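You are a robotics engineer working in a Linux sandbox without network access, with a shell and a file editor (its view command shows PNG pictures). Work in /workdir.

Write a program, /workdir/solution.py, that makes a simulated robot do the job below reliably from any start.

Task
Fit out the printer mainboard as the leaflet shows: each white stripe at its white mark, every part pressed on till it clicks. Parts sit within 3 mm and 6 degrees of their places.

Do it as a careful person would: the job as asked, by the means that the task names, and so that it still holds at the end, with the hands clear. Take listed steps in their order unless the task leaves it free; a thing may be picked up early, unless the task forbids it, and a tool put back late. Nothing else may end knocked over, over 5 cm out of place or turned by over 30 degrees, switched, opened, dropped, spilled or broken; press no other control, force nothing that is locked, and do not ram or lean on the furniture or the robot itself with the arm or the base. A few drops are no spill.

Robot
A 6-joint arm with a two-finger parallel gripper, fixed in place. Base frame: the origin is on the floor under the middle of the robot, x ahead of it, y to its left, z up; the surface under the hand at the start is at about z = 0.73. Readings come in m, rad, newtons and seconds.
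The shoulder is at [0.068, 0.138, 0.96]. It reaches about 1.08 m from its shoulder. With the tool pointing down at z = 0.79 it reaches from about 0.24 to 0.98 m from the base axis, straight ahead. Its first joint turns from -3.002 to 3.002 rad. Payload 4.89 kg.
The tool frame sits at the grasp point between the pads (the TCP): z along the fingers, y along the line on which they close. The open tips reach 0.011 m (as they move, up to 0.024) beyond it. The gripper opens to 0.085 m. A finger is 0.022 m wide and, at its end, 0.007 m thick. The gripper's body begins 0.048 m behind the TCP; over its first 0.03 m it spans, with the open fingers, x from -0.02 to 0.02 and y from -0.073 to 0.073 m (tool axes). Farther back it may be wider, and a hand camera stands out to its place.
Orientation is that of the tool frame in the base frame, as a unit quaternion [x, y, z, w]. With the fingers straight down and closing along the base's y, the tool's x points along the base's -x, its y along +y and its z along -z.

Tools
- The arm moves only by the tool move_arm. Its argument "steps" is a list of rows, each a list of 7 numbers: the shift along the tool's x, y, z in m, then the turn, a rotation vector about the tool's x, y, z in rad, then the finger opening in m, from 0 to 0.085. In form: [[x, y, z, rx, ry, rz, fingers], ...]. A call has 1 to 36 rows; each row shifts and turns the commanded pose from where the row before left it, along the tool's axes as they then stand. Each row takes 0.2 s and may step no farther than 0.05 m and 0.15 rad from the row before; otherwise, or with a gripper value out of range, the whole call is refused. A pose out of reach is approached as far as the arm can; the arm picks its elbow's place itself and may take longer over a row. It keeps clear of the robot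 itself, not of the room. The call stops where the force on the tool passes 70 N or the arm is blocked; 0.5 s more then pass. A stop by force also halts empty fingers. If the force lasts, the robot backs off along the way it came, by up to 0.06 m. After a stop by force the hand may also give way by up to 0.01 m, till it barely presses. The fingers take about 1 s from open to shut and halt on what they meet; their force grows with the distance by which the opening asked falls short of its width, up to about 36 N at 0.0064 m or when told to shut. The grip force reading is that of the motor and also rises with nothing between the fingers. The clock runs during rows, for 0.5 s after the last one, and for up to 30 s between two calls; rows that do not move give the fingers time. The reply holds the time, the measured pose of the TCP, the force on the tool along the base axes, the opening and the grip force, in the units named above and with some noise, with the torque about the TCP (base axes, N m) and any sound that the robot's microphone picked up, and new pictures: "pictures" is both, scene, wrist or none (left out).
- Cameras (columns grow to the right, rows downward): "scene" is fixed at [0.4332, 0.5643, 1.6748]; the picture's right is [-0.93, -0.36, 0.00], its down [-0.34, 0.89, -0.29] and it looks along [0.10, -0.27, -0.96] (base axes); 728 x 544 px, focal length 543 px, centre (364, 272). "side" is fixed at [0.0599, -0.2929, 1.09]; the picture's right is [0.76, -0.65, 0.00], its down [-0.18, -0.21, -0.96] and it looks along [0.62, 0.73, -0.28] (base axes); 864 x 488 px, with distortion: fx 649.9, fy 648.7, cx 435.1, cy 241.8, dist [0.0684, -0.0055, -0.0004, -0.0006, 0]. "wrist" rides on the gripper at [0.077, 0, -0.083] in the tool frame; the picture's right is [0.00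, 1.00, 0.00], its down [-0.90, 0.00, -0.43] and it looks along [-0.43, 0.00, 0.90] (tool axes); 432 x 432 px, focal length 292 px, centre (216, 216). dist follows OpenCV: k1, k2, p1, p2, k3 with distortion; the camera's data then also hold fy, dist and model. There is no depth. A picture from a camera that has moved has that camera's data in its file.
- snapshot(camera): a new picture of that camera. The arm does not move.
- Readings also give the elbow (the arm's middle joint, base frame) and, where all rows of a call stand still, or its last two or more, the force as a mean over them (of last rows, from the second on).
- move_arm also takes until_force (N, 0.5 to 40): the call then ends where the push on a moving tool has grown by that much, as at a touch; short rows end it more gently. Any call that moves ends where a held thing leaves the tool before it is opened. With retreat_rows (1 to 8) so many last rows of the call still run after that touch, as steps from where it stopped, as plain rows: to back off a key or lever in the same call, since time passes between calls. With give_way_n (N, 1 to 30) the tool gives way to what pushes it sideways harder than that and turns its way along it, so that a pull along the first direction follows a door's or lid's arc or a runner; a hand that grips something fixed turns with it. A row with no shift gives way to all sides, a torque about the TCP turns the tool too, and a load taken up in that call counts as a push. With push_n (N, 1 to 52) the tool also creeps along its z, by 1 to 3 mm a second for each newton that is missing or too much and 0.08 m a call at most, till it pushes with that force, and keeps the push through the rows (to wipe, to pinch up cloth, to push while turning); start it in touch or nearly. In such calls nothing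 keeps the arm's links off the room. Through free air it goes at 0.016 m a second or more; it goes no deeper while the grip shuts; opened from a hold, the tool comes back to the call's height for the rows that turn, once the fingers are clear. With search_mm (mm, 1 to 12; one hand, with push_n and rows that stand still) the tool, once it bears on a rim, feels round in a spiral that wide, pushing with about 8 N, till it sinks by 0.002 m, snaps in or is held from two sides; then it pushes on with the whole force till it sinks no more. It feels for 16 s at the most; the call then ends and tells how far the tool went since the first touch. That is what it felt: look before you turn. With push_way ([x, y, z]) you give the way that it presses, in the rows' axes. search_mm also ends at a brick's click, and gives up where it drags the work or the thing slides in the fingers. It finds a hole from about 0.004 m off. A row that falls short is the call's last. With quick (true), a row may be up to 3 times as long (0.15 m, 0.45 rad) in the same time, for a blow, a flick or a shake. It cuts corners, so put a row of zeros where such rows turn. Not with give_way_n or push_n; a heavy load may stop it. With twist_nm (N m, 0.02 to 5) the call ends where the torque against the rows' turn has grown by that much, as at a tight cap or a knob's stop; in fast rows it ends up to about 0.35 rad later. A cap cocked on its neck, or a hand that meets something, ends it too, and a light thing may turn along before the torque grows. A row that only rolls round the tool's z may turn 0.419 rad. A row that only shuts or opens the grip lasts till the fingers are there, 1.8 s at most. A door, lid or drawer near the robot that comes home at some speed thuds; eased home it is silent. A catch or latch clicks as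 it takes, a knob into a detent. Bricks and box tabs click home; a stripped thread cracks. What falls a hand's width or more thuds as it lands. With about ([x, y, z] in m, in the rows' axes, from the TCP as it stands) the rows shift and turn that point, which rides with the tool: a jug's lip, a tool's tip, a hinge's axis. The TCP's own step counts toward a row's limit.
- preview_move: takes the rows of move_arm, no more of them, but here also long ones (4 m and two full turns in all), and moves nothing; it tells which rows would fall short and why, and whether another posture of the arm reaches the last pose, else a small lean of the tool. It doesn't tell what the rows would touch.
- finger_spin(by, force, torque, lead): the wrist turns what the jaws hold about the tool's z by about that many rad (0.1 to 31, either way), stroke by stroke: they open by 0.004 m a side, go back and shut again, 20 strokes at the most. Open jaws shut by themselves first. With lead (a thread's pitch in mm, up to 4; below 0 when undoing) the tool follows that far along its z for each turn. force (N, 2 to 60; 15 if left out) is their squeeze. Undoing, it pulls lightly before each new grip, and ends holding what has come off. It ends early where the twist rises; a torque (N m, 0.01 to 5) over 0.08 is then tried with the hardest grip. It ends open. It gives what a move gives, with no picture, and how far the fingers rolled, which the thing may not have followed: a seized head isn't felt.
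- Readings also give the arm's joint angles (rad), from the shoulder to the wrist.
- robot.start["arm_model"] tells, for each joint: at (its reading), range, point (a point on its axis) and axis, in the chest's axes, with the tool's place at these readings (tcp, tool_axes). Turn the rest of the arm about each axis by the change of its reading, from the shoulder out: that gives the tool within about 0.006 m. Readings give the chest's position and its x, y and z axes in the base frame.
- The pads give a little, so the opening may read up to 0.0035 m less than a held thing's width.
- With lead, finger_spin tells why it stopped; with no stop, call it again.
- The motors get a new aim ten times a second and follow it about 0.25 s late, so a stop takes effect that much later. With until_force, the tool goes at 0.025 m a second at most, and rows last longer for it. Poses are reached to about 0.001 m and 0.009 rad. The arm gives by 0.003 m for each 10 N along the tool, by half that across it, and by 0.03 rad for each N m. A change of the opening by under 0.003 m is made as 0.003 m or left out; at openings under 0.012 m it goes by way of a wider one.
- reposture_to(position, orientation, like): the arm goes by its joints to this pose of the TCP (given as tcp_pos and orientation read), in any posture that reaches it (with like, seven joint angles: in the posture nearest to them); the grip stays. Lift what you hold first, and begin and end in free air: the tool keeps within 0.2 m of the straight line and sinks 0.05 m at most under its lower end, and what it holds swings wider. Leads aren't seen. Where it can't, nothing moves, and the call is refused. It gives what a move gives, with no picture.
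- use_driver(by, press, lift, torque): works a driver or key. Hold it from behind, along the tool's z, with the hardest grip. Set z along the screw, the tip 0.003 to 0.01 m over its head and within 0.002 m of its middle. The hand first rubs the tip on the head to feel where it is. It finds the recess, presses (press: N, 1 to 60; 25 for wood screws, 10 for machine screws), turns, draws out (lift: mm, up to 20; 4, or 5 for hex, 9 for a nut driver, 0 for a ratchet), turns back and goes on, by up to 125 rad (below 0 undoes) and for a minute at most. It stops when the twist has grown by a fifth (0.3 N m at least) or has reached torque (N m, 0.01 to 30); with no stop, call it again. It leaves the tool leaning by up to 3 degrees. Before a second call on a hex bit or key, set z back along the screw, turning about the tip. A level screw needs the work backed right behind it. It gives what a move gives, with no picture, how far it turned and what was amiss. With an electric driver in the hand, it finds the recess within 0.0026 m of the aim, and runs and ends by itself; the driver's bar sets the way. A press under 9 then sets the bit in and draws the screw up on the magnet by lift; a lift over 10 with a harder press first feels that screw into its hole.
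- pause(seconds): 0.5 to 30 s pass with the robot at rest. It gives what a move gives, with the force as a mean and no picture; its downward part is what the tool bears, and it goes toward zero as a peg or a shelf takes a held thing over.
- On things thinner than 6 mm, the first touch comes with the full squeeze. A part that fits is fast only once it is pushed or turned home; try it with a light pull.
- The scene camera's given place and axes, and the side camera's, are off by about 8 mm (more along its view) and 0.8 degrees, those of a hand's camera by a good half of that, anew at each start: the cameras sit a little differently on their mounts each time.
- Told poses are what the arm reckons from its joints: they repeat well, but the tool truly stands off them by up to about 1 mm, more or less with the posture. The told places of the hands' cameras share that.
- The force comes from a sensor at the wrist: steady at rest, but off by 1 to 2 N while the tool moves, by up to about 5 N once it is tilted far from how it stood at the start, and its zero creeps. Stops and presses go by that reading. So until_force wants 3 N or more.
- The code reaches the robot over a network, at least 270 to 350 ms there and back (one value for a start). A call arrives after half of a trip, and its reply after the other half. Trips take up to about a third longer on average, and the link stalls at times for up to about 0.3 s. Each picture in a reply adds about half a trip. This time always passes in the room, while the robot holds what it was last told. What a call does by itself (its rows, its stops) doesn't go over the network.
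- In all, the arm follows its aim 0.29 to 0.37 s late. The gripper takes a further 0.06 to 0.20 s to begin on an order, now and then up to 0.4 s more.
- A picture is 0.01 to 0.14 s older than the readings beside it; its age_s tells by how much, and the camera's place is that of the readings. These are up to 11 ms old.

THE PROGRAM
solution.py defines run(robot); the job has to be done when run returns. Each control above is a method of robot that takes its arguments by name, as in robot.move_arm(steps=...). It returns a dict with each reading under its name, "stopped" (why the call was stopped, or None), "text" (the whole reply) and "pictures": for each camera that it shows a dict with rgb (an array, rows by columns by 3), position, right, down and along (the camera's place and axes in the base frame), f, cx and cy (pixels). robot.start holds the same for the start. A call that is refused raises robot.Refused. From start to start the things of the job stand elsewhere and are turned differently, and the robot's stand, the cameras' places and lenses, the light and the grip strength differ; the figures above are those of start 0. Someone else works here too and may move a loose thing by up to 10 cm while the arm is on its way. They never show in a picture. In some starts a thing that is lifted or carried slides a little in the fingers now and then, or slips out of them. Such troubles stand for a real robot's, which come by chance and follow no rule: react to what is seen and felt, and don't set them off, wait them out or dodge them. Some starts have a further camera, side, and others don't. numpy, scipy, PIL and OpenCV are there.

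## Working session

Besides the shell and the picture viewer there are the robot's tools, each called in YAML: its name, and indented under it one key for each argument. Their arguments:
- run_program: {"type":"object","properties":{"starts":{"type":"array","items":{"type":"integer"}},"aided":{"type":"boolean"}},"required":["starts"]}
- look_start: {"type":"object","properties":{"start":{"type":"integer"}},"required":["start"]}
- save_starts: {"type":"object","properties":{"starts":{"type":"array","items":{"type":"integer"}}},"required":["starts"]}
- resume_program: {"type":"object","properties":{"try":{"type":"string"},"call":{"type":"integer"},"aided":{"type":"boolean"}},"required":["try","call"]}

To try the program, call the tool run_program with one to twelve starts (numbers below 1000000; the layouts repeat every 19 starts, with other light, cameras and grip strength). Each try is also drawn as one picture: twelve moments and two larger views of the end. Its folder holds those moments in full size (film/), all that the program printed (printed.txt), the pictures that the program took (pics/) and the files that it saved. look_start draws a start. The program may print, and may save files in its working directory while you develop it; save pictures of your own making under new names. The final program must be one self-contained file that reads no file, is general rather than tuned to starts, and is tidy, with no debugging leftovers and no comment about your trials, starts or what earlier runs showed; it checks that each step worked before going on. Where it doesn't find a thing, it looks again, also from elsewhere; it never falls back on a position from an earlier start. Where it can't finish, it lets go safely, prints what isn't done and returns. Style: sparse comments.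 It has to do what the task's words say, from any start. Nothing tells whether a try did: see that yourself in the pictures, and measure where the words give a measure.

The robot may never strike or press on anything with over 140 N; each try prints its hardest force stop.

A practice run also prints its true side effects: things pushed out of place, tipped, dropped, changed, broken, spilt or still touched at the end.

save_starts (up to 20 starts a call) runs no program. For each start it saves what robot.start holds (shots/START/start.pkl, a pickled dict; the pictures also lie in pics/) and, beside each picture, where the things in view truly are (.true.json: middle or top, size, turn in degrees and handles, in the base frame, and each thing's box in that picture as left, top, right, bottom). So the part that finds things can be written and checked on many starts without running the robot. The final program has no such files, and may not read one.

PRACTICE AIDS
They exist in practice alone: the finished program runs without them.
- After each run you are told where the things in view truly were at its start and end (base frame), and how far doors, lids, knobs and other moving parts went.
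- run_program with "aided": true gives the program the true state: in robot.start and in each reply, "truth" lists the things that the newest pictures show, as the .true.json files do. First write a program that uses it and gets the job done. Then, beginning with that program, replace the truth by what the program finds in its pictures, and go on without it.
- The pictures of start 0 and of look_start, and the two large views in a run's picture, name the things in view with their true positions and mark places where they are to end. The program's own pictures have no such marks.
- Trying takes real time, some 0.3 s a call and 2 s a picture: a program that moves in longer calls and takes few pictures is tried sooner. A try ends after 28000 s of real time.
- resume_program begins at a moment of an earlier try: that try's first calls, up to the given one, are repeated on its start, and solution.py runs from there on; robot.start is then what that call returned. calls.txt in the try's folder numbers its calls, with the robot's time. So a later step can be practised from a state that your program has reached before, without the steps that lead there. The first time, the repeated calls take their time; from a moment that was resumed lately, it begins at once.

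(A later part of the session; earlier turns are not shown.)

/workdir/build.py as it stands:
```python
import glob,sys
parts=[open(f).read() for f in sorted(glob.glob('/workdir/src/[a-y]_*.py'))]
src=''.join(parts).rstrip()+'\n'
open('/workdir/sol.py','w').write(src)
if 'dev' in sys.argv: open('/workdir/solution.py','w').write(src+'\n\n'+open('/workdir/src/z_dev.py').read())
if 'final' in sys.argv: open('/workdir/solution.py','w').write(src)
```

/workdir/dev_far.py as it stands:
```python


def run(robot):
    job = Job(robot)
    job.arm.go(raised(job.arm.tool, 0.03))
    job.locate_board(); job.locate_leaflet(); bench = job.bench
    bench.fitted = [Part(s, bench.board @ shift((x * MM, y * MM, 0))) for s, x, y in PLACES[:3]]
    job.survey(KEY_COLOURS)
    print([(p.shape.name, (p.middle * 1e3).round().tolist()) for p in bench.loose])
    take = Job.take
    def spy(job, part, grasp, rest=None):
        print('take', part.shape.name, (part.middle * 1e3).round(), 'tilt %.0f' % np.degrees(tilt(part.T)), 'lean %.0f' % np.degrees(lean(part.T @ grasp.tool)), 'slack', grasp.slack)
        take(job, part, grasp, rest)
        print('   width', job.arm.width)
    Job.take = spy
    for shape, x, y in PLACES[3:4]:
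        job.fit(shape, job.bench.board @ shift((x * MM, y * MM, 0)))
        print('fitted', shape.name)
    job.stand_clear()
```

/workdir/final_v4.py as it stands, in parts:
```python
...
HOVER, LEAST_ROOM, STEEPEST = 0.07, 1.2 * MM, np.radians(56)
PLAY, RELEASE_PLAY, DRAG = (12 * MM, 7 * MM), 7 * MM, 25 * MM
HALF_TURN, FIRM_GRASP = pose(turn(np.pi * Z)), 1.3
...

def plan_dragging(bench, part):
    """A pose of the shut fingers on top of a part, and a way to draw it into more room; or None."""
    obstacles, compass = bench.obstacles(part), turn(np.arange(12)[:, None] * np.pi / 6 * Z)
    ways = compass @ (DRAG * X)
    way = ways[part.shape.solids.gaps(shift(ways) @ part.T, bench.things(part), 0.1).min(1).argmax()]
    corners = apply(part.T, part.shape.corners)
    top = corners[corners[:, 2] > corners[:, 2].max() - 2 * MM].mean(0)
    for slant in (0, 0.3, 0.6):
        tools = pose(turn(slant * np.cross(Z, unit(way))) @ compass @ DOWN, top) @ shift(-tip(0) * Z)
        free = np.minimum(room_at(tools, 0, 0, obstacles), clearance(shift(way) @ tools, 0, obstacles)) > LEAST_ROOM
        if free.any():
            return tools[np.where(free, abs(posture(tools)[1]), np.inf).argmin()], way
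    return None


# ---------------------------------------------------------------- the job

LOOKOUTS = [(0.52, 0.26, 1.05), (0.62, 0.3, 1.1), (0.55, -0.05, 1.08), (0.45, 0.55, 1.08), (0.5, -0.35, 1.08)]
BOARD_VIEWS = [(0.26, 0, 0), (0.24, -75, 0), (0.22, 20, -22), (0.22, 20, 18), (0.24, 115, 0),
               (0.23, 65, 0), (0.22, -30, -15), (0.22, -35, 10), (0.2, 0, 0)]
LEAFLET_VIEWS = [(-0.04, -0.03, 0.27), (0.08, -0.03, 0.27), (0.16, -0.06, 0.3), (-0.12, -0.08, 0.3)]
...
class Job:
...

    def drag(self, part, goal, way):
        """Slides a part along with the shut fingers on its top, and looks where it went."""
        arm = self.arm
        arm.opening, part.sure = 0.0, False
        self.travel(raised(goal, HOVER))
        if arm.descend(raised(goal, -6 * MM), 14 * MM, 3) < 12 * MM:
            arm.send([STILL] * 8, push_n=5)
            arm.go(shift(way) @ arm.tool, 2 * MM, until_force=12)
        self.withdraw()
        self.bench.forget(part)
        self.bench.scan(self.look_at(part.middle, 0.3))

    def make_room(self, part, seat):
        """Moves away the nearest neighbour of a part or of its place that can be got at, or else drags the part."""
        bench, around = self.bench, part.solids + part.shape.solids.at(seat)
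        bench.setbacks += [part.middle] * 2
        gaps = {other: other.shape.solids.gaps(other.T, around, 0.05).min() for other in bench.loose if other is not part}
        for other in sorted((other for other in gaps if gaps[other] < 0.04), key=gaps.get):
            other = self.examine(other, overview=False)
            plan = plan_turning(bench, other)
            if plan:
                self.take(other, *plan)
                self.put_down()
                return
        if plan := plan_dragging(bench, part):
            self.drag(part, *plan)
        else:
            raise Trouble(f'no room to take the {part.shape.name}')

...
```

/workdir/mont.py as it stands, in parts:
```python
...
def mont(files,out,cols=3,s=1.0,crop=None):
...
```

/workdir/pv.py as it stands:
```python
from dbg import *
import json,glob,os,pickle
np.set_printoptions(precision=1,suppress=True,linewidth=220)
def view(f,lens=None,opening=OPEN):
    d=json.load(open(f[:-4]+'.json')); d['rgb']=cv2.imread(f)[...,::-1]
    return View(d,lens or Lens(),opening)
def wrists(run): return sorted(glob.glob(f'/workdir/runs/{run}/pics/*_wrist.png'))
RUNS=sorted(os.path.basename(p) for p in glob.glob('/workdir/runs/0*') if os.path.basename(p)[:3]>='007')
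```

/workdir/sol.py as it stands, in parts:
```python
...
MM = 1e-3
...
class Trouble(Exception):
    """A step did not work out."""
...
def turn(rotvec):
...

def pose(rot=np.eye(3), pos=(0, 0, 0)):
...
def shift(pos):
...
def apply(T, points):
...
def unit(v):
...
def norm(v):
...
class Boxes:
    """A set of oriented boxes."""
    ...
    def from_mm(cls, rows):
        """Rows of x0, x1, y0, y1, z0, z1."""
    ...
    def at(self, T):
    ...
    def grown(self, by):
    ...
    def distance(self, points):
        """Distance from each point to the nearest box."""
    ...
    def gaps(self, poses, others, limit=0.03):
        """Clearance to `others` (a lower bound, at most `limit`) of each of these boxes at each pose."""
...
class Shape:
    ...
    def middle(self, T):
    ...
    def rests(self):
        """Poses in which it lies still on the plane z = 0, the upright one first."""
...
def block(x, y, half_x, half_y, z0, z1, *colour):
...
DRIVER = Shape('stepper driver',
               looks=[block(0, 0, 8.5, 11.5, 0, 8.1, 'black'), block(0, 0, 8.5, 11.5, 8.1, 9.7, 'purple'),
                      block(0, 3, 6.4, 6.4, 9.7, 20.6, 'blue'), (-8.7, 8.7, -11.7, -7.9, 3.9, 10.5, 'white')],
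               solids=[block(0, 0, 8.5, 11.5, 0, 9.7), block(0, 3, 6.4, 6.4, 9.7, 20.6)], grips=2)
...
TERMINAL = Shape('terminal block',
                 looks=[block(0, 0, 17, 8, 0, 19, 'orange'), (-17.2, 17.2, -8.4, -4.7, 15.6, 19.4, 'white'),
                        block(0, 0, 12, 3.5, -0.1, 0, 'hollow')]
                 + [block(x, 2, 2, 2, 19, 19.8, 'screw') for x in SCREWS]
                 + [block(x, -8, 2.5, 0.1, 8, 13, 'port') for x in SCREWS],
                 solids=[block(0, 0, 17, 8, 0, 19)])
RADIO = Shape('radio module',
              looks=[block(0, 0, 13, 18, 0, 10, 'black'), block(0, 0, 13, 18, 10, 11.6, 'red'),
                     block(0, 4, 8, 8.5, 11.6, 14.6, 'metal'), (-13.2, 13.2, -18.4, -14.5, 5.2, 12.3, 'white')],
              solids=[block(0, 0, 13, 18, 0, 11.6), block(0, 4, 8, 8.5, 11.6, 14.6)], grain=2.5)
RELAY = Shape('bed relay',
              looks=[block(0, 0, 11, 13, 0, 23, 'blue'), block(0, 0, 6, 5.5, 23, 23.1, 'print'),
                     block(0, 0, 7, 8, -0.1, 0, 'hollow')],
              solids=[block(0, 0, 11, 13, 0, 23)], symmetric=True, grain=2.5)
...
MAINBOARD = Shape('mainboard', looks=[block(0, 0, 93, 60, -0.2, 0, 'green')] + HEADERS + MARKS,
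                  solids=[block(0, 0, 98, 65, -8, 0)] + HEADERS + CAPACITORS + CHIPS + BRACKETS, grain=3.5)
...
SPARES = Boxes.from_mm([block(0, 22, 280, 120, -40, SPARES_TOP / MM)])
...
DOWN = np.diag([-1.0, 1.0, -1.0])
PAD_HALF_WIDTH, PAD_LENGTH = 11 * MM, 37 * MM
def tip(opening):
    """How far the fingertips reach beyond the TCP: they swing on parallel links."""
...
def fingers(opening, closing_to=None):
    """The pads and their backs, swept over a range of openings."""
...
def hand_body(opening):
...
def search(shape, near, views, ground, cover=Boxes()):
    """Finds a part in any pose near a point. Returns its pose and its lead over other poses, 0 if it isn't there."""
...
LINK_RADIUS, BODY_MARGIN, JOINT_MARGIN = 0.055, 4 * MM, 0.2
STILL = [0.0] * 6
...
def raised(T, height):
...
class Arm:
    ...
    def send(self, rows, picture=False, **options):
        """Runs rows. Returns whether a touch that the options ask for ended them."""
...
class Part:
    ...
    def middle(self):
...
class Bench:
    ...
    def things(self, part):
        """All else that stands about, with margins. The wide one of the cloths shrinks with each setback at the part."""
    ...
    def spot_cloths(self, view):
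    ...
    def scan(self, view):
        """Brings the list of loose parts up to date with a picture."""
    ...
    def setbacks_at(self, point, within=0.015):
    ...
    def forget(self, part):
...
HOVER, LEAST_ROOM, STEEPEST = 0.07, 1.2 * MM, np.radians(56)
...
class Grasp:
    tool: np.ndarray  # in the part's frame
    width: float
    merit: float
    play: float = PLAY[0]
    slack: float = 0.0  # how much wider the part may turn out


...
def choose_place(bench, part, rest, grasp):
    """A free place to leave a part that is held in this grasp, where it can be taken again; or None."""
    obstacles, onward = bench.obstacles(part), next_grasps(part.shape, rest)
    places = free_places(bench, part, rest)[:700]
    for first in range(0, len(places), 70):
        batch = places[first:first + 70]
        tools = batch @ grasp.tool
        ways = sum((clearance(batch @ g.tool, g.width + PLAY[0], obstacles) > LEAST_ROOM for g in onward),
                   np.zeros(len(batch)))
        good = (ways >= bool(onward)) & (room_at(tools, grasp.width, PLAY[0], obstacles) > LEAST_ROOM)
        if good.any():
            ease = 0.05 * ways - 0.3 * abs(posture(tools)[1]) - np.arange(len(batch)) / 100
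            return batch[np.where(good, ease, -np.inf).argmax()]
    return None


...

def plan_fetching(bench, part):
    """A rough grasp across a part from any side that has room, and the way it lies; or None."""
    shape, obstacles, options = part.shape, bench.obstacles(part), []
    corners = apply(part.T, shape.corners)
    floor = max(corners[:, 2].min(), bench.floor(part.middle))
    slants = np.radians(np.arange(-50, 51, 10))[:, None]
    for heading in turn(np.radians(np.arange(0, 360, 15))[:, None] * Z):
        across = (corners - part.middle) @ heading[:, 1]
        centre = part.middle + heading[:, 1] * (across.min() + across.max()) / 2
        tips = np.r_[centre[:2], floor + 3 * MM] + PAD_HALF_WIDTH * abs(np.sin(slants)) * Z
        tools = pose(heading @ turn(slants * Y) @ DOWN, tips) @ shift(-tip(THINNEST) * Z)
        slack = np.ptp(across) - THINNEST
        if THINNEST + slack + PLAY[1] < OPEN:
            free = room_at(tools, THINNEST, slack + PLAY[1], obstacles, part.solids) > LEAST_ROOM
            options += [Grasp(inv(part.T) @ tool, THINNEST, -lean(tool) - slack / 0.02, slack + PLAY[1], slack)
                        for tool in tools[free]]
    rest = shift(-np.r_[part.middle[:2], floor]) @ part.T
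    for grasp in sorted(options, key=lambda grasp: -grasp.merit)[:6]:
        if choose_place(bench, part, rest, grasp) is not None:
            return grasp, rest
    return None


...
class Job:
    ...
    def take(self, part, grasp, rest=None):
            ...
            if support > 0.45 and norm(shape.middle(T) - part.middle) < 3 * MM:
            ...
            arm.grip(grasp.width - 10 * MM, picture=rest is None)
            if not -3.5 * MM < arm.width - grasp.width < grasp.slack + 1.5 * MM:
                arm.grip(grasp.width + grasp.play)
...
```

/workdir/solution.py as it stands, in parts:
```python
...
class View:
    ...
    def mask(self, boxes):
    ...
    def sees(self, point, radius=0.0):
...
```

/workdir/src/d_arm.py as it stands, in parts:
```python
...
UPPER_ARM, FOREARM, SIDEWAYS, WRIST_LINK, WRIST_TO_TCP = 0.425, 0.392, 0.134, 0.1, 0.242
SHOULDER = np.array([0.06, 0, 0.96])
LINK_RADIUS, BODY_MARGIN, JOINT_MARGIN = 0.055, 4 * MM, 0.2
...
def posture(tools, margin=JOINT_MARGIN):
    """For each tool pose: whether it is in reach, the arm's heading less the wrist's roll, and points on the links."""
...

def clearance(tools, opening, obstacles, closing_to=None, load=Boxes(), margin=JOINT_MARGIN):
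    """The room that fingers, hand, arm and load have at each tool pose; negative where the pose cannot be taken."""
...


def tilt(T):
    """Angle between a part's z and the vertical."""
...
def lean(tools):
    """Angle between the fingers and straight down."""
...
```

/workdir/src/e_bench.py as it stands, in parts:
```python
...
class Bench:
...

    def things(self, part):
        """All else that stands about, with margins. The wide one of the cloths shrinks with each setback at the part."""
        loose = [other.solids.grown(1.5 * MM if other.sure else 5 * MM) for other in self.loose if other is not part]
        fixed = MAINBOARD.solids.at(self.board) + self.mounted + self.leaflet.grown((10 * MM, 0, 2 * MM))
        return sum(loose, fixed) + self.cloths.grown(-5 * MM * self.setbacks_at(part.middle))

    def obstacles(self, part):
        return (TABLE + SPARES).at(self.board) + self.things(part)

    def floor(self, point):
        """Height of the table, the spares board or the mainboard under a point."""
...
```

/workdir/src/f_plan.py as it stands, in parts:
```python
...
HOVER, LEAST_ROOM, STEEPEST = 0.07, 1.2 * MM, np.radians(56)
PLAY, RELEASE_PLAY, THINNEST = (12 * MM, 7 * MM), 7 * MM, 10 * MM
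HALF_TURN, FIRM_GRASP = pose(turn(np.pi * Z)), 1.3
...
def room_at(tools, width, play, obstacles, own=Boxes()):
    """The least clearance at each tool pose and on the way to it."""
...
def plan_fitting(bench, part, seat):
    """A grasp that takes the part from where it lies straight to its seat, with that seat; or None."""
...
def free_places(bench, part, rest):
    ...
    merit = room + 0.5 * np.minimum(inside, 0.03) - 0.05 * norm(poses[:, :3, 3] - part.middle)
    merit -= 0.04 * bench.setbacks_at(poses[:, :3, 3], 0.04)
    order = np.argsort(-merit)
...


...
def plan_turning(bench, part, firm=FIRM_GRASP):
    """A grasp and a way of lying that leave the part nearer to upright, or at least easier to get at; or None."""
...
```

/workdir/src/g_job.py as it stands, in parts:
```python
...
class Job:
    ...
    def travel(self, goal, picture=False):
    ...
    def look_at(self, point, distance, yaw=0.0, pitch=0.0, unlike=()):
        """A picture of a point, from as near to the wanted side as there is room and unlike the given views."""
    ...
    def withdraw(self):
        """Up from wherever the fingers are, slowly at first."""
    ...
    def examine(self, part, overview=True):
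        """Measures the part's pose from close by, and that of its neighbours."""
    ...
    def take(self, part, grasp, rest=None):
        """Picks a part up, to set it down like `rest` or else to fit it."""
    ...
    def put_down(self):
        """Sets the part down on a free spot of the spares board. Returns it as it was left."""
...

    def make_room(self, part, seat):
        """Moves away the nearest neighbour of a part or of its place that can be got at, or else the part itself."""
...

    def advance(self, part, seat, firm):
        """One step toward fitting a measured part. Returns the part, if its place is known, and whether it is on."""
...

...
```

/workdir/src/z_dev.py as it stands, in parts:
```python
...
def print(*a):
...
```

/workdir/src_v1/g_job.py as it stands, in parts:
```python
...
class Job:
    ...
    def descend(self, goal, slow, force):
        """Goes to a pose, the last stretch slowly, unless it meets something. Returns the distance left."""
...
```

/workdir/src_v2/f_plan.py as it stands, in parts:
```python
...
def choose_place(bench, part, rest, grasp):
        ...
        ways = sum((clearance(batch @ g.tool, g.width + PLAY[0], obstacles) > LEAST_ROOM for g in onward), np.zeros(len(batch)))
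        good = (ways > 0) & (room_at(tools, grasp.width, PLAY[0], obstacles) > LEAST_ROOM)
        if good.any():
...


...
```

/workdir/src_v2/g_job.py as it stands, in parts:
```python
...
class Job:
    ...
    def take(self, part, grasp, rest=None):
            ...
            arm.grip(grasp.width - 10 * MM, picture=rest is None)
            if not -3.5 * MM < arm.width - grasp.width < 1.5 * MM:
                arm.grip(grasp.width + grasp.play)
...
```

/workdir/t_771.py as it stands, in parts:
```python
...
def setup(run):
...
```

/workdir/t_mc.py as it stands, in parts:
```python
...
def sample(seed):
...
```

```bash
cd /workdir && cp -r src src_v5 && python3 - <<'E'
p='src/f_plan.py'; s=open(p).read()
s=s.rstrip()+'''


def plan_dragging(bench, part):
    """A pose of the shut fingers on top of a part, and a way to draw it to more room and nearer in; or None."""
    solids, obstacles = part.shape.solids, bench.obstacles(part)
    compass = turn(np.radians(np.arange(0, 360, 15))[:, None] * Z)
    ways = compass @ (DRAG * X)
    ends = shift(ways + 2 * MM * Z) @ part.T
    gain = solids.gaps(ends, bench.things(part), 0.05).min(1) - overreach(part.middle + ways)
    way = ways[np.argmax(gain + 3 * solids.gaps(ends, SPARES.at(bench.board), MM).min(1))]
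    corners = apply(part.T, part.shape.corners)
    top = corners[corners[:, 2] > corners[:, 2].max() - 2 * MM].mean(0)
    for slant in sorted(np.radians(np.arange(-60, 61, 10)), key=abs):
        tools = pose(compass @ turn(slant * Y) @ DOWN, top) @ shift((np.sign(slant) * PAD_HALF_WIDTH, 0, -tip(0)))
        free = np.minimum(room_at(tools, 0, 0, obstacles), clearance(shift(way) @ tools, 0, obstacles)) > LEAST_ROOM
        if free.any():
            return tools[np.where(free, abs(posture(tools)[1]), np.inf).argmin()], way
    return None
'''
s=s.replace("PLAY, RELEASE_PLAY, THINNEST = (12 * MM, 7 * MM), 7 * MM, 10 * MM","PLAY, RELEASE_PLAY, THINNEST, DRAG = (12 * MM, 7 * MM), 7 * MM, 10 * MM, 25 * MM")
s=s.replace("    merit -= 0.04 * bench.setbacks_at(poses[:, :3, 3], 0.04)","    merit -= 0.04 * bench.setbacks_at(poses[:, :3, 3], 0.04) + 0.2 * overreach(poses[:, :3, 3])")
open(p,'w').write(s)
p='src/d_arm.py'; s=open(p).read()
s=s.replace('''def clearance(tools, opening''','''def overreach(points):
    """How far points lie beyond the range in which the hand can be turned freely."""
    return np.maximum(norm(points[..., :2]) - EASY_REACH, 0)


def clearance(tools, opening''',1)
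s=s.replace("SHOULDER = np.array([0.06, 0, 0.96])","SHOULDER, EASY_REACH = np.array([0.06, 0, 0.96]), 0.8")
open(p,'w').write(s)
E
python3 build.py; cat > t_289b.py <<'E'
from t_771 import *
run='025_start289478'
fs=wrists(run); lens,b=setup(run)
V=lambda n:view(f'runs/{run}/pics/{n}_wrist.png',lens)
for f in fs[9:16]+[f'runs/{run}/pics/130_wrist.png']:
    for box,_ in b.spot_cloths(view(f,lens)):
        if b.cloths.distance(box.corners()[0]).max() > 0.02: b.cloths+=box
T,lead=search(DRIVER,np.array([0.94,0.514,0.74]),[V(209),V(210)],b.ground); print(lead,DRIVER.middle(T)*1e3,tilt(T))
p=Part(DRIVER,T); p.sure=True; b.loose=[p]
pickle.dump((b.board,b.leaflet.frames,b.leaflet.halves,b.cloths.frames,b.cloths.halves,T),open('c289.pkl','wb'))
E
python3 t_289b.py; cat > t_mc3.py <<'E'
from t_mc import *
def load(f):
    board,lf,lh,cf,ch,T=pickle.load(open(f,'rb'))
    b=Bench(board); b.leaflet=Boxes(lf,lh); b.cloths=Boxes(cf,ch); p=Part(DRIVER,T); p.sure=True; b.loose=[p]
    return b,p
def go(b,p,tag):
    seat=b.board@shift((51*MM,26.9*MM,0)); out=[]
    for k in range(6):
        if plan_fitting(b,p,seat) or plan_turning(b,p): out.append('OK'); break
        b.setbacks+=[p.middle]*2
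        r=plan_dragging(b,p)
        if r:
            low=(r[0]@fingers(0).frames)  
            z=fingers(0).at(r[0]).corners().reshape(-1,3); z=z[z[:,2]<z[:,2].min()+1e-4].mean(0)
            out.append(f'lean {np.degrees(lean(r[0])):.0f} way {(r[1]*1e3).round()} low-mid {((z-p.middle)*1e3).round()}'); p.T=shift(r[1])@p.T
        else: out.append(None)
    print(tag,out)
if __name__=='__main__':
    for f in ('c289.pkl','c950.pkl','c912.pkl'): go(*load(f),f)
    for seed in (48,126): go(*sample(seed)[:2],seed)
E
python3 t_mc3.py
```

```text
0.28556409932761107 [940.  515.6 738.3] 2.8820373873998073
c289.pkl [None, None, None, None, None, None]
c950.pkl ['lean 40 way [-24.  -6.   0.] low-mid [ 7.  1. 14.]', 'OK']
c912.pkl [None, 'lean 0 way [ -6. -24.   0.] low-mid [ 1. -1.  9.]', 'OK']
48 ['lean 0 way [-25.   0.   0.] low-mid [-1.  3. 11.]', 'OK']
126 ['lean 50 way [-13. -22.   0.] low-mid [-0. -0. 13.]', 'lean 0 way [-24.  -6.   0.] low-mid [-0. -0. 13.]', 'OK']
```

```bash
cd /workdir && cat > t_289c.py <<'E'
from t_mc3 import *
b,part=load('c289.pkl'); print((b.leaflet.corners()*1e3).round()[0,[1,5]], part.shape.solids.gaps(part.T,b.leaflet).min())
compass = turn(np.radians(np.arange(0, 360, 15))[:, None] * Z)
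corners = apply(part.T, part.shape.corners)
top = corners[corners[:, 2] > corners[:, 2].max() - 2 * MM].mean(0)
R=[]
for slant in np.radians(np.arange(-60, 61, 10)):
    tools = pose(compass @ turn(slant * Y) @ DOWN, top) @ shift((np.sign(slant) * PAD_HALF_WIDTH, 0, -tip(0)))
    for k in np.flatnonzero(posture(tools)[0]):
        c=lambda ob:1e3*min((fingers(0)).gaps(tools[k],ob).min(),hand_body(0).gaps(tools[k],ob).min()-BODY_MARGIN)
        r=1e3*room_at(tools[k:k+1], 0,0, b.obstacles(part))[0]
        R.append((round(r,1),k*15,round(np.degrees(slant)),'leaf %.1f grown %.1f ground %.1f cloth %.1f'%(c(b.leaflet),c(b.leaflet.grown((10*MM,0,2*MM))),c(b.ground),c(b.cloths))))
for r in sorted(R,key=lambda r:-r[0])[:10]: print(r)
E
python3 t_289c.py
```

```text
[[926. 499. 730.]
 [948.  77. 730.]] 0.0032774588099291
(np.float64(-0.9), np.int64(0), -50, 'leaf 4.6 grown -0.9 ground 11.2 cloth 26.0')
(np.float64(-0.9), np.int64(180), 50, 'leaf 4.6 grown -0.9 ground 20.9 cloth 26.0')
(np.float64(-3.6), np.int64(15), -50, 'leaf 4.8 grown -3.6 ground 11.2 cloth 26.0')
(np.float64(-4.3), np.int64(0), -40, 'leaf 4.4 grown -4.3 ground 20.9 cloth 26.0')
(np.float64(-4.3), np.int64(180), 40, 'leaf 4.4 grown -4.3 ground 20.9 cloth 26.0')
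(np.float64(-5.2), np.int64(15), -40, 'leaf 4.9 grown -5.2 ground 20.9 cloth 26.0')
(np.float64(-5.5), np.int64(30), -40, 'leaf 4.6 grown -5.5 ground 20.9 cloth 26.0')
(np.float64(-5.6), np.int64(30), -50, 'leaf 4.2 grown -5.6 ground 11.2 cloth 26.0')
(np.float64(-5.7), np.int64(45), -40, 'leaf -1.0 grown -5.7 ground 20.9 cloth 26.0')
(np.float64(-5.7), np.int64(225), 40, 'leaf -1.0 grown -5.7 ground 20.9 cloth 26.0')
```

```bash
cd /workdir && python3 - <<'E'
p='src/e_bench.py'; s=open(p).read()
a=s.index('    def things(self, part):'); e=s.index('    def obstacles(self, part):')
s=s[:a]+'''    def things(self, part):
        """All else that stands about, with margins. The wide ones shrink with each setback at the part."""
        setbacks = self.setbacks_at(part.middle)
        loose = [other.solids.grown(1.5 * MM if other.sure else 5 * MM) for other in self.loose if other is not part]
        leaflet = self.leaflet.grown((max(10 - 2 * setbacks, 2) * MM, 0, 2 * MM))
        return sum(loose, MAINBOARD.solids.at(self.board) + self.mounted + leaflet) + self.cloths.grown(-5 * MM * setbacks)

'''+s[e:]
open(p,'w').write(s)
E
python3 build.py; python3 t_mc3.py; cat > t_mc4.py <<'E'
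from t_mc3 import *
far=[x for x in B if x[0][0,3]>0.66]
far+= [(x[0],x[1],x[2]) for x in (pickle.load(open(f,'rb')) for f in ('c289.pkl','c950.pkl'))]
def sample2(seed):
    rng=np.random.default_rng(seed); board,lf,lh=far[rng.integers(len(far))]
    b=Bench(board); b.leaflet=Boxes(lf,lh)
    shape=[DRIVER,DRIVER,DRIVER,TERMINAL,RADIO,RELAY][rng.integers(6)]
    for _ in range(20000):
        xy=apply(board,(rng.uniform(-.36,.36),rng.uniform(0.14,.27),0)); z=b.floor(xy)
        T=pose(turn(rng.uniform(0,7)*Z),(*xy[:2],z+0.1*MM))@shape.rests[rng.integers(len(shape.rests))]
        if shape.solids.gaps(T,b.ground+b.leaflet).min()<0: continue
        g=shape.solids.gaps(T,b.leaflet).min(); r=norm(xy[:2])
        if (r>1.02 or (g<6*MM and r>0.9)) and r<1.14:
            p=Part(shape,T); p.sure=True; b.loose=[p]; return b,p,g,r
def one(seed):
    b,p,g,r=sample2(seed); T0=p.T.copy(); seat=b.board@shift((51*MM,26.9*MM,0))
    normal=lambda: bool(plan_turning(b,p))
    if normal(): return seed,round(r,3),round(g*1e3),'normal',None
    fetch=None; drags=0; res=None
    for k in range(3):
        b.setbacks+=[p.middle]*2
        if plan_fetching(b,p): fetch=k; break
    b.setbacks=[]
    for k in range(8):
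        b.setbacks+=[p.middle]*2
        d=plan_dragging(b,p)
        if d: p.T=shift(d[1])@p.T; drags+=1
        if normal(): res=drags; break
    return seed,round(r,3),round(g*1e3),p.shape.name[:5],round(tilt(T0)),'fetch',fetch,'drag',res
if __name__=='__main__':
    R=Pool(2).map(one,range(int(sys.argv[1]),int(sys.argv[2])),1)
    print(len(far),'normal',sum(r[3]=='normal' for r in R),'of',len(R))
    for r in sorted(R,key=lambda r:r[1]):
        if r[3]!='normal': print(*r)
E
time python3 t_mc4.py 0 90
```

```text
c289.pkl [None, 'lean 40 way [-22.  12.   0.] low-mid [-1.  2. 12.]', 'OK']
c950.pkl ['lean 40 way [-24.  -6.   0.] low-mid [ 7.  1. 14.]', 'OK']
c912.pkl [None, 'lean 0 way [ -6. -24.   0.] low-mid [ 1. -1.  9.]', 'OK']
48 ['lean 0 way [-25.   0.   0.] low-mid [-1.  3. 11.]', 'OK']
126 ['lean 20 way [-6. 24.  0.] low-mid [-0. -0. 13.]', 'lean 0 way [ 0. 25.  0.] low-mid [-0. -0. 13.]', 'OK']
Still running in the background as job /tmp/bash_jobs.1000/7cfd88fc5d11 (pid 8292).
```

```bash
cat /tmp/bash_jobs.1000/7cfd88fc5d11/stdout | tail -50; ps aux | grep t_mc4 | head; nproc
```

```text
c289.pkl [None, 'lean 40 way [-22.  12.   0.] low-mid [-1.  2. 12.]', 'OK']
c950.pkl ['lean 40 way [-24.  -6.   0.] low-mid [ 7.  1. 14.]', 'OK']
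c912.pkl [None, 'lean 0 way [ -6. -24.   0.] low-mid [ 1. -1.  9.]', 'OK']
48 ['lean 0 way [-25.   0.   0.] low-mid [-1.  3. 11.]', 'OK']
126 ['lean 20 way [-6. 24.  0.] low-mid [-0. -0. 13.]', 'lean 0 way [ 0. 25.  0.] low-mid [-0. -0. 13.]', 'OK']
agent     8527  0.0  0.0   4320  2676 ?        S    11:57   0:00 grep t_mc4
2
```

```bash
cd /workdir && python3 - <<'E'
p='src/g_job.py'; s=open(p).read()
a=s.index('    def make_room(self, part, seat):'); e=s.index('    def advance(self')
s=s[:a]+'''    def drag(self, part, goal, way):
        """Slides a part along with the shut fingers on its top, and looks where it went."""
        arm = self.arm
        arm.opening, part.sure = 0.0, False
        self.travel(raised(goal, HOVER))
        if arm.descend(raised(goal, -6 * MM), 14 * MM, 3) < 12 * MM:
            arm.send([STILL] * 8, push_n=6, push_way=(-goal[2, :3]).tolist())
            arm.go(shift(way) @ arm.tool, 2 * MM, until_force=12)
        self.withdraw()
        self.bench.forget(part)
        self.bench.scan(self.look_at(part.middle, 0.3))

    def make_room(self, part, seat):
        """Moves away the nearest neighbour of a part or of its place that can be got at, or else drags the part."""
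        bench, around = self.bench, part.solids + part.shape.solids.at(seat)
        bench.setbacks += [part.middle] * 2
        gaps = {other: other.shape.solids.gaps(other.T, around, 0.05).min() for other in bench.loose if other is not part}
        for other in sorted((other for other in gaps if gaps[other] < 0.04), key=gaps.get):
            other = self.examine(other, overview=False)
            if plan := plan_turning(bench, other):
                self.take(other, *plan)
                self.put_down()
                return
        if not (plan := plan_dragging(bench, part)):
            raise Trouble(f'no room to take the {part.shape.name}')
        self.drag(part, *plan)

'''+s[e:]
open(p,'w').write(s)
E
sleep 240; cat /tmp/bash_jobs.1000/7cfd88fc5d11/stdout | tail -n +6
```

```text
5 normal 62 of 90
47 0.928 3 radio 90 fetch 0 drag 0
53 0.94 3 stepp 90 fetch 0 drag 1
58 1.068 30 stepp 127 fetch 0 drag 5
12 1.078 13 stepp 90 fetch None drag 1
17 1.091 30 bed r 0 fetch 0 drag 1
61 1.091 30 stepp 101 fetch 0 drag 2
67 1.099 30 stepp 101 fetch 0 drag 1
8 1.103 30 stepp 127 fetch None drag 4
73 1.103 30 stepp 127 fetch 0 drag 1
10 1.104 23 bed r 90 fetch None drag None
78 1.106 9 stepp 90 fetch None drag None
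15 1.112 15 radio 90 fetch None drag 1
89 1.114 5 termi 90 fetch None drag None
66 1.117 22 bed r 90 fetch None drag None
25 1.118 30 stepp 90 fetch None drag None
18 1.12 23 stepp 90 fetch None drag None
52 1.12 30 termi 90 fetch None drag None
56 1.122 30 radio 0 fetch None drag None
14 1.127 28 radio 90 fetch None drag None
34 1.127 30 stepp 101 fetch None drag None
29 1.128 30 stepp 90 fetch None drag None
9 1.13 30 bed r 180 fetch None drag None
71 1.131 30 stepp 90 fetch None drag None
1 1.134 30 termi 90 fetch None drag None
22 1.134 30 stepp 101 fetch None drag None
31 1.137 30 bed r 90 fetch None drag None
68 1.138 30 stepp 90 fetch None drag None
0 1.139 18 termi 180 fetch None drag None
```

```bash
cd /workdir && python3 - <<'E'
p='src/f_plan.py'; s=open(p).read()
a=s.index('def plan_fetching'); e=s.index('def plan_dragging')
s=s[:a]+s[e:]
s=s.replace("PLAY, RELEASE_PLAY, THINNEST, DRAG = (12 * MM, 7 * MM), 7 * MM, 10 * MM, 25 * MM","PLAY, RELEASE_PLAY, DRAG = (12 * MM, 7 * MM), 7 * MM, 25 * MM")
s=s.replace("    slack: float = 0.0  # how much wider the part may turn out\n","")
s=s.replace("good = (ways >= bool(onward)) & (room_at","good = (ways > 0) & (room_at")
open(p,'w').write(s)
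p='src/g_job.py'; s=open(p).read()
s=s.replace("< grasp.slack + 1.5 * MM:","< 1.5 * MM:")
open(p,'w').write(s)
E
python3 build.py; diff final_v4.py sol.py; cat > t_reach2.py <<'E'
from pv import *
compass = turn(np.radians(np.arange(0, 360, 15))[:, None] * Z)
for margin in (0.2,0.05):
  for slant in (30,40,50,60,70):
    best=0
    for r in np.arange(1.0,1.22,0.005):
        top=np.r_[unit(np.array([0.88,0.48]))*r,0.75]
        ok=False
        for sl in np.radians((slant,-slant)):
            tools = pose(compass @ turn(sl * Y) @ DOWN, top) @ shift((np.sign(sl) * PAD_HALF_WIDTH, 0, -tip(0)))
            ob=Boxes.from_mm([block(0,0,3000,3000,0,738)])
            ok|=(np.minimum(clearance(tools,0,ob,margin=margin),clearance(raised(tools,HOVER),0,ob,margin=margin))>LEAST_ROOM).any()
        if ok: best=r
    print(margin,slant,round(best,3))
E
python3 t_reach2.py
```

```text
599c599
< SHOULDER = np.array([0.06, 0, 0.96])
---
> SHOULDER, EASY_REACH = np.array([0.06, 0, 0.96]), 0.8
626a627,631
> def overreach(points):
>     """How far points lie beyond the range in which the hand can be turned freely."""
>     return np.maximum(norm(points[..., :2]) - EASY_REACH, 0)
> 
> 
661,663c666,668
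< def aiming(point, distance, yaw, pitch=0.0):
<     """The tool pose at which the wrist camera looks at a point."""
<     rot = turn(yaw * Z) @ turn(pitch * Y) @ DOWN
---
> def aiming(point, distance, yaw, pitch, outward):
>     """The tool pose at which the wrist camera looks at a point. Leaning outward adds to the reach."""
>     rot = turn(outward * unit(np.cross(point, Z))) @ turn(yaw * Z) @ turn(pitch * Y) @ DOWN
848c853,854
<         """All else that stands about, with margins. The wide one of the cloths shrinks with each setback at the part."""
---
>         """All else that stands about, with margins. The wide ones shrink with each setback at the part."""
>         setbacks = self.setbacks_at(part.middle)
850,851c856,857
<         fixed = MAINBOARD.solids.at(self.board) + self.mounted + self.leaflet.grown((10 * MM, 0, 2 * MM))
<         return sum(loose, fixed) + self.cloths.grown(-5 * MM * self.setbacks_at(part.middle))
---
>         leaflet = self.leaflet.grown((max(10 - 2 * setbacks, 2) * MM, 0, 2 * MM))
>         return sum(loose, MAINBOARD.solids.at(self.board) + self.mounted + leaflet) + self.cloths.grown(-5 * MM * setbacks)
1111c1117
<     merit -= 0.04 * bench.setbacks_at(poses[:, :3, 3], 0.04)
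---
>     merit -= 0.04 * bench.setbacks_at(poses[:, :3, 3], 0.04) + 0.2 * overreach(poses[:, :3, 3])
1162,1163c1168,1170
<     """A pose of the shut fingers on top of a part, and a way to draw it into more room; or None."""
<     obstacles, compass = bench.obstacles(part), turn(np.arange(12)[:, None] * np.pi / 6 * Z)
---
>     """A pose of the shut fingers on top of a part, and a way to draw it to more room and nearer in; or None."""
>     solids, obstacles = part.shape.solids, bench.obstacles(part)
>     compass = turn(np.radians(np.arange(0, 360, 15))[:, None] * Z)
1165c1172,1174
<     way = ways[part.shape.solids.gaps(shift(ways) @ part.T, bench.things(part), 0.1).min(1).argmax()]
---
>     ends = shift(ways + 2 * MM * Z) @ part.T
>     gain = solids.gaps(ends, bench.things(part), 0.05).min(1) - overreach(part.middle + ways)
>     way = ways[np.argmax(gain + 3 * solids.gaps(ends, SPARES.at(bench.board), MM).min(1))]
1168,1169c1177,1178
<     for slant in (0, 0.3, 0.6):
<         tools = pose(turn(slant * np.cross(Z, unit(way))) @ compass @ DOWN, top) @ shift(-tip(0) * Z)
---
>     for slant in sorted(np.radians(np.arange(-60, 61, 10)), key=abs):
>         tools = pose(compass @ turn(slant * Y) @ DOWN, top) @ shift((np.sign(slant) * PAD_HALF_WIDTH, 0, -tip(0)))
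1174,1175d1182
< 
< 
1228,1230c1235,1237
<         sides = itertools.product(np.radians(np.arange(-150, 151, 15)), np.radians((0, -10, 10, 22)), (0, 0.03, 0.07))
<         sides = sorted(sides, key=lambda side: abs(side[0]) + 2 * abs(side[1]) + 15 * side[2])
<         tools = np.array([aiming(point, distance + more, yaw + a, pitch + b) for a, b, more in sides])
---
>         sides = itertools.product(*map(np.radians, (range(-150, 151, 15), (0, -10, 10, 22), (0, 20, 35))), (0, 0.03, 0.07))
>         sides = sorted(sides, key=lambda side: np.abs(side) @ (1, 2, 6, 15))
>         tools = np.array([aiming(point, distance + more, yaw + a, pitch + b, c) for a, b, c, more in sides])
1492c1499
<             arm.send([STILL] * 8, push_n=5)
---
>             arm.send([STILL] * 8, push_n=6, push_way=(-goal[2, :3]).tolist())
1505,1506c1512
<             plan = plan_turning(bench, other)
<             if plan:
---
>             if plan := plan_turning(bench, other):
1510,1512c1516
<         if plan := plan_dragging(bench, part):
<             self.drag(part, *plan)
<         else:
---
>         if not (plan := plan_dragging(bench, part)):
1513a1518
>         self.drag(part, *plan)
0.2 30 1.065
0.2 40 1.095
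0.2 50 1.11
0.2 60 1.095
0.2 70 0
0.05 30 1.075
0.05 40 1.105
0.05 50 1.12
0.05 60 1.125
0.05 70 0
```

```bash
cd /workdir && python3 - <<'E'
s=open('dev_far.py').read()
s=s.replace(", 'slack', grasp.slack","")
s=s.replace("    Job.take = spy\n","""    Job.take = spy
    drag, note = Job.drag, Arm.note
    Job.drag = lambda job, part, goal, way: (print('drag', (part.middle * 1e3).round(), 'tilt %.0f' % np.degrees(tilt(part.T)), 'lean %.0f' % np.degrees(lean(goal)), (way * 1e3).round()), drag(job, part, goal, way))
    def spy2(arm, reply):
        note(arm, reply)
        if arm.opening == 0 and arm.tool[2, 3] < 0.80: print('     ', (arm.tool[:3, 3] * 1e3).round(1), reply['force'], str(reply['stopped'])[:40])
    Arm.note = spy2
""")
open('dev_far.py','w').write(s)
E
cat sol.py dev_far.py > solution.py
```

```text
(no output)
```

resume_program:
  try: "025_start289478"
  call: 171

```text
start 289478: the program crashed; ended at 1447 s after 105 calls; force stops 0; side effects: none; picture: runs/026_start289478/film.png
truly, at the start (base frame, m): stepper driver middle [0.595, 0.392, 0.74], turned 123.0 degrees; stepper driver middle [0.819, 0.518, 0.747], turned -125.0 degrees; stepper driver middle [0.66, 0.459, 0.747], turned 21.0 degrees; stepper driver middle [0.629, 0.537, 0.747], turned 12.0 degrees; terminal block middle [0.733, 0.452, 0.748], turned 9.0 degrees; bed relay middle [0.848, 0.16, 0.75], turned 116.0 degrees; radio module middle [0.616, 0.147, 0.746], turned 150.0 degrees; fan bridge middle [0.829, 0.33, 0.759], turned -90.0 degrees; yellow bench cloth middle [0.806, -0.133, 0.749], its own corners [[0.742, -0.066, 0.739], [0.791, -0.137, 0.73], [0.779, -0.179, 0.742], [0.86, -0.062, 0.731]], 25% lying open
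truly, at the end (base frame, m): stepper driver middle [0.74, 0.313, 0.757], turned -90.0 degrees; stepper driver middle [0.94, 0.514, 0.74], turned 4.0 degrees; stepper driver middle [0.74, 0.381, 0.757], turned -90.0 degrees; stepper driver middle [0.74, 0.347, 0.757], turned -90.0 degrees; terminal block middle [0.733, 0.452, 0.748], turned 9.0 degrees; bed relay middle [0.848, 0.16, 0.75], turned 116.0 degrees; radio module middle [0.616, 0.147, 0.746], turned 150.0 degrees; fan bridge middle [0.829, 0.33, 0.759], turned -90.0 degrees; printer spares board middle [0.735, 0.33, 0.737], turned -90.0 degrees; mainboard leaflet middle [1.036, 0.293, 0.863], turned -87.0 degrees; printer mainboard middle [0.713, 0.33, 0.747], turned -90.0 degrees; pink screen cloth middle [0.805, 0.763, 0.751], its own corners [[0.766, 0.851, 0.732], [0.789, 0.76, 0.731], [0.841, 0.697, 0.731], [0.822, 0.795, 0.78]], 20% lying open
[('fan bridge', [829.0, 331.0, 765.0]), ('bed relay', [850.0, 160.0, 750.0]), ('terminal block', [735.0, 452.0, 748.0]), ('radio module', [620.0, 153.0, 736.0]), ('stepper driver', [955.0, 519.0, 740.0])]
Looking again: no room to take the stepper driver
Looking again: no room to take the stepper driver
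Looking again: no room to take the stepper driver
Looking again: no room to take the stepper driver
Looking again: no room to take the stepper driver
Looking again: no room to take the stepper driver
Looking again: no room to take the stepper driver
Looking again: no room to take the stepper driver
Looking again: no room to take the stepper driver
Looking again: no room to take the stepper driver
Looking again: no room to take the stepper driver
Looking again: no room to take the stepper driver
Looking again: no room to take the stepper driver
Looking again: no room to take the stepper driver
Looking again: no room to take the stepper driver
Looking again: no room to take the stepper driver
Looking again: no room to take the stepper driver
Looking again: no room to take the stepper driver
Looking again: no room to take the stepper driver
Looking again: no room to take the stepper driver
Looking again: no room to take the stepper driver
Looking again: no room to take the stepper driver
Looking again: no room to take the stepper driver
Looking again: no room to take the stepper driver
Looking again: no room to take the stepper driver
Looking again: no room to take the stepper driver
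Looking again: no room to take the stepper driver
Looking again: no room to take the stepper driver
Looking again: no room to take the stepper driver
Looking again: no room to take the stepper driver
Traceback (most recent call last):
  File "solution.py", line 1599, in run
    job.fit(shape, job.bench.board @ shift((x * MM, y * MM, 0)))
    ~~~~~~~^^^^^^^^^^^^^^^^^^^^^^^^^^^^^^^^^^^^^^^^^^^^^^^^^^^^^
  File "solution.py", line 1550, in fit
    raise Trouble(f'the {shape.name} could not be fitted')
<run_path>.Trouble: the stepper driver could not be fitted
```

resume_program:
  try: "021_start950641"
  call: 186

```text
start 950641: the program ran to its end; ended at 1389 s after 182 calls; force stops 0; side effects: none; picture: runs/027_start950641/film.png
truly, at the start (base frame, m): stepper driver middle [0.677, 0.568, 0.747], turned -76.0 degrees; stepper driver middle [0.789, 0.525, 0.747], turned 116.0 degrees; stepper driver middle [0.673, 0.47, 0.747], turned -8.0 degrees; stepper driver middle [0.839, 0.595, 0.747], turned -36.0 degrees; terminal block middle [0.596, 0.542, 0.738], turned -108.0 degrees; bed relay middle [0.838, 0.131, 0.75], turned 16.0 degrees; radio module middle [0.689, 0.146, 0.746], turned 149.0 degrees; fan bridge middle [0.853, 0.366, 0.759], turned 95.0 degrees
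truly, at the end (base frame, m): stepper driver middle [0.74, 0.347, 0.757], turned -90.0 degrees; stepper driver middle [0.74, 0.279, 0.757], turned -90.0 degrees; stepper driver middle [0.74, 0.381, 0.757], turned -90.0 degrees; stepper driver middle [0.74, 0.313, 0.757], turned -90.0 degrees; terminal block middle [0.596, 0.542, 0.738], turned -108.0 degrees; bed relay middle [0.838, 0.131, 0.75], turned 16.0 degrees; radio module middle [0.689, 0.146, 0.746], turned 149.0 degrees; fan bridge middle [0.853, 0.366, 0.759], turned 95.0 degrees; printer mainboard middle [0.713, 0.33, 0.747], turned -90.0 degrees; printer spares board middle [0.735, 0.33, 0.737], turned -90.0 degrees; mainboard leaflet middle [1.024, 0.342, 0.863], turned -91.0 degrees
[('fan bridge', [857.0, 368.0, 756.0]), ('bed relay', [838.0, 131.0, 750.0]), ('terminal block', [598.0, 543.0, 738.0]), ('radio module', [689.0, 147.0, 745.0]), ('stepper driver', [906.0, 570.0, 741.0])]
Looking again: the stepper driver is not where it was seen
Looking again: the stepper driver is not where it was seen
Looking again: no stepper driver was found
Looking again: the stepper driver is not where it was seen
drag [909. 571. 740.] tilt 125 lean 40 [-24.  -6.   0.]
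      [908.2 570.  788.7] [-0.4, -0.6, 1.0] None
      [908.1 569.7 780.7] [-0.6, -0.3, 2.2] stopped in row 12: the force on the tool
      [908.7 569.9 780.3] [-0.7, -0.6, 6.0] None
      [883.5 563.1 778.3] [-1.7, -1.6, 5.9] None
      [884.3 563.8 791.1] [-0.5, 0.1, 1.1] None
drag [913. 573. 740.] tilt 126 lean 40 [-24.  -6.   0.]
      [912.5 571.3 787.8] [-0.5, 0.0, 1.6] None
      [913.9 571.9 779.3] [0.3, -0.5, 1.8] stopped in row 12: the force on the tool
      [913.4 571.2 773.4] [0.6, 0.0, 1.0] None
      [889.4 565.5 773.6] [0.1, -0.4, 1.0] None
      [889.2 565.4 787.8] [0.3, -0.1, 0.6] None
take stepper driver [891. 571. 738.] tilt 90 lean 35
      [893.2 577.4 763.5] [0.7, 0.7, 0.7] None
      [893.  577.4 778.6] [0.8, 0.3, 0.4] None
   width 0.0096
Looking again: stopped in row 15: the held thing left the tool; the commanded pose is now the measured one
drag [909. 552. 738.] tilt 90 lean 30 [-24.  -6.   0.]
      [905.9 547.4 781.5] [0.0, -0.6, 0.2] None
      [905.8 547.2 774.3] [-0.7, -0.1, 1.6] stopped in row 12: the force on the tool
      [905.8 547.2 774.1] [-1.9, -0.3, 5.7] None
      [882.8 541.2 774.2] [1.5, -0.8, 5.9] None
      [881.6 540.6 785.2] [0.0, -0.1, 0.0] None
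take stepper driver [885. 545. 738.] tilt 90 lean 30
   width 0.0228
take stepper driver [718. 500. 747.] tilt 90 lean 45
   width 0.0129
take stepper driver [719. 498. 747.] tilt 0 lean 0
   width 0.0132
fitted stepper driver
```

```bash
cd /workdir && cp final_v5.py solution.py && cat > t_289d.py <<'E'
from t_mc3 import *
run='026_start289478'
fs=wrists(run); lens,b=setup(run)
print((b.leaflet.corners()*1e3).round()[0,[1,5]],b.leaflet.halves*1e3)
vs=[view(f,lens) for f in fs[9:24]]
for v in vs[:7]:
    for box,_ in b.spot_cloths(v):
        if b.cloths.distance(box.corners()[0]).max() > 0.02: b.cloths+=box
tg=np.array([0.94,0.514,0.74])
close=[v for v in vs if v.sees(tg,0.01) and norm(v.T[:3,3]-tg)<0.24]
T,lead=search(DRIVER,tg,close[:2],b.ground); print(lead,DRIVER.middle(T)*1e3,tilt(T))
pickle.dump((b.board,b.leaflet.frames,b.leaflet.halves,b.cloths.frames,b.cloths.halves,T),open('c289b.pkl','wb'))
go(*load('c289b.pkl'),'x')
ims=[]
for v in [view(f,lens) for f in fs[7:9]]+close[:1]:
    im=np.clip(v.rgb[...,::-1],0,255).astype(np.uint8).copy()
    m=v.mask(b.leaflet); im[m]=im[m]*0.7+np.array([0,0,70])
    ims.append(im)
mont(ims,'/workdir/m1.png',3,1)
E
python3 t_289d.py
```

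```text
[[925. 502. 730.]
 [948.  78. 730.]] [[211.9 165.1  75. ]]
0.2239450394645367 [939.9 515.4 738.7] 2.131676782082486
x [None, None, None, None, None, None]
```

View /workdir/m1.png

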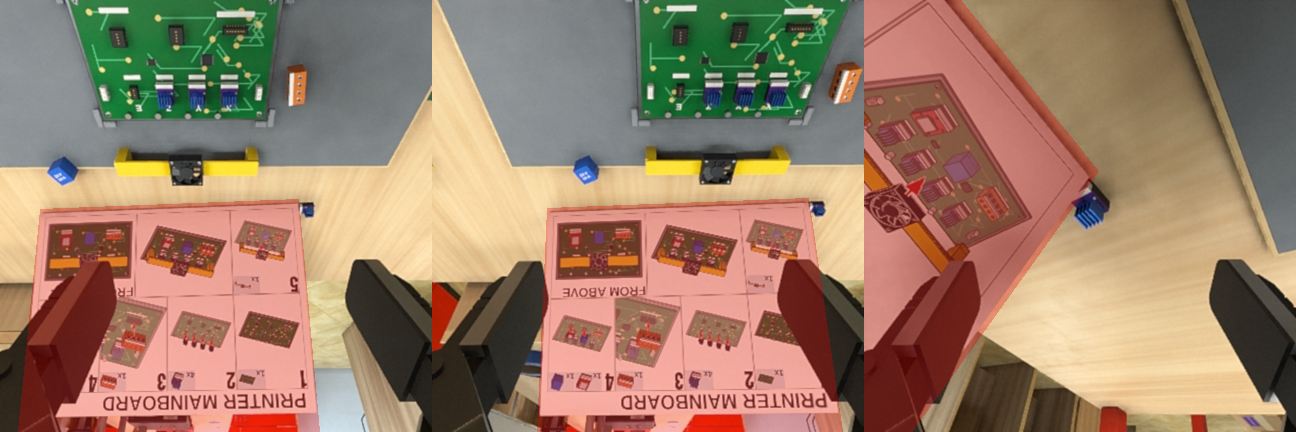

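```bash
cd /workdir && python3 - <<'E'
p='src/f_plan.py'; s=open(p).read()
a=s.index("    top = corners[corners[:, 2] > corners[:, 2].max() - 2 * MM]"); e=s.index("        free = np.minimum(room_at(tools, 0, 0")
s=s[:a]+'''    top = corners[corners[:, 2] > corners[:, 2].max() - 2 * MM].mean(0) - 3 * MM * unit(way)
    touches = itertools.product(np.radians(np.arange(-60, 61, 10)), np.arange(-8, 9, 4) * MM)
    for slant, aside in sorted(touches, key=lambda touch: np.abs(touch) @ (1, 100)):
        tools = pose(compass @ turn(slant * Y) @ DOWN, top) @ shift((np.sign(slant) * PAD_HALF_WIDTH, aside, -tip(0)))
'''+s[e:]
open(p,'w').write(s)
E
python3 build.py; sed -i "s/('c289.pkl','c950.pkl','c912.pkl')/('c289.pkl','c289b.pkl','c950.pkl','c912.pkl')/" t_mc3.py; python3 t_mc3.py; cat sol.py dev_far.py > solution.py
```

```text
c289.pkl ['lean 40 way [-24.  -6.   0.] low-mid [ 1.  7. 12.]', 'OK']
c289b.pkl ['lean 40 way [-24.  -6.   0.] low-mid [ 0. 11. 12.]', 'OK']
c950.pkl ['lean 40 way [-24.  -6.   0.] low-mid [10.  2. 14.]', 'OK']
c912.pkl [None, 'lean 10 way [ -6. -24.   0.] low-mid [2. 2. 9.]', 'OK']
48 ['lean 0 way [-25.   0.   0.] low-mid [ 2.  3. 11.]', 'OK']
126 ['lean 40 way [-6. 24.  0.] low-mid [ 1. -3. 13.]', 'lean 0 way [ 0. 25.  0.] low-mid [-0. -3. 13.]', 'OK']
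```

resume_program:
  try: "025_start289478"
  call: 171

```text
start 289478: the program ran to its end; ended at 806 s after 63 calls; force stops 0; side effects: none; picture: runs/028_start289478/film.png
truly, at the start (base frame, m): stepper driver middle [0.595, 0.392, 0.74], turned 123.0 degrees; stepper driver middle [0.819, 0.518, 0.747], turned -125.0 degrees; stepper driver middle [0.66, 0.459, 0.747], turned 21.0 degrees; stepper driver middle [0.629, 0.537, 0.747], turned 12.0 degrees; terminal block middle [0.733, 0.452, 0.748], turned 9.0 degrees; bed relay middle [0.848, 0.16, 0.75], turned 116.0 degrees; radio module middle [0.616, 0.147, 0.746], turned 150.0 degrees; fan bridge middle [0.829, 0.33, 0.759], turned -90.0 degrees; yellow bench cloth middle [0.806, -0.133, 0.749], its own corners [[0.742, -0.066, 0.739], [0.791, -0.137, 0.73], [0.779, -0.179, 0.742], [0.86, -0.062, 0.731]], 25% lying open
truly, at the end (base frame, m): stepper driver middle [0.74, 0.313, 0.757], turned -90.0 degrees; stepper driver middle [0.74, 0.279, 0.757], turned -89.0 degrees; stepper driver middle [0.74, 0.381, 0.757], turned -90.0 degrees; stepper driver middle [0.74, 0.347, 0.757], turned -90.0 degrees; terminal block middle [0.733, 0.452, 0.748], turned 9.0 degrees; bed relay middle [0.848, 0.16, 0.75], turned 116.0 degrees; radio module middle [0.616, 0.147, 0.746], turned 150.0 degrees; fan bridge middle [0.829, 0.33, 0.759], turned -90.0 degrees; printer mainboard middle [0.713, 0.33, 0.747], turned -90.0 degrees; printer spares board middle [0.735, 0.33, 0.737], turned -90.0 degrees; mainboard leaflet middle [1.036, 0.293, 0.863], turned -87.0 degrees
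[('fan bridge', [829.0, 331.0, 765.0]), ('bed relay', [851.0, 161.0, 750.0]), ('terminal block', [735.0, 452.0, 748.0]), ('radio module', [620.0, 152.0, 736.0]), ('stepper driver', [955.0, 515.0, 740.0])]
drag [940. 516. 738.] tilt 0 lean 40 [-22.  12.   0.]
      [933.4 521.7 783.6] [-0.7, 0.2, -1.2] None
      [933.4 522.  775.4] [-1.1, -0.4, -0.3] stopped in row 12: the force on the tool
      [933.3 522.  775.2] [-2.2, -1.2, 6.5] None
      [913.4 535.5 775.1] [0.8, -1.4, 4.2] None
      [912.2 535.9 785.3] [-0.8, -0.6, -2.3] None
take stepper driver [919. 529. 738.] tilt 0 lean 30
   width 0.0128
take stepper driver [758. 162. 747.] tilt 0 lean 0
   width 0.0132
fitted stepper driver
```

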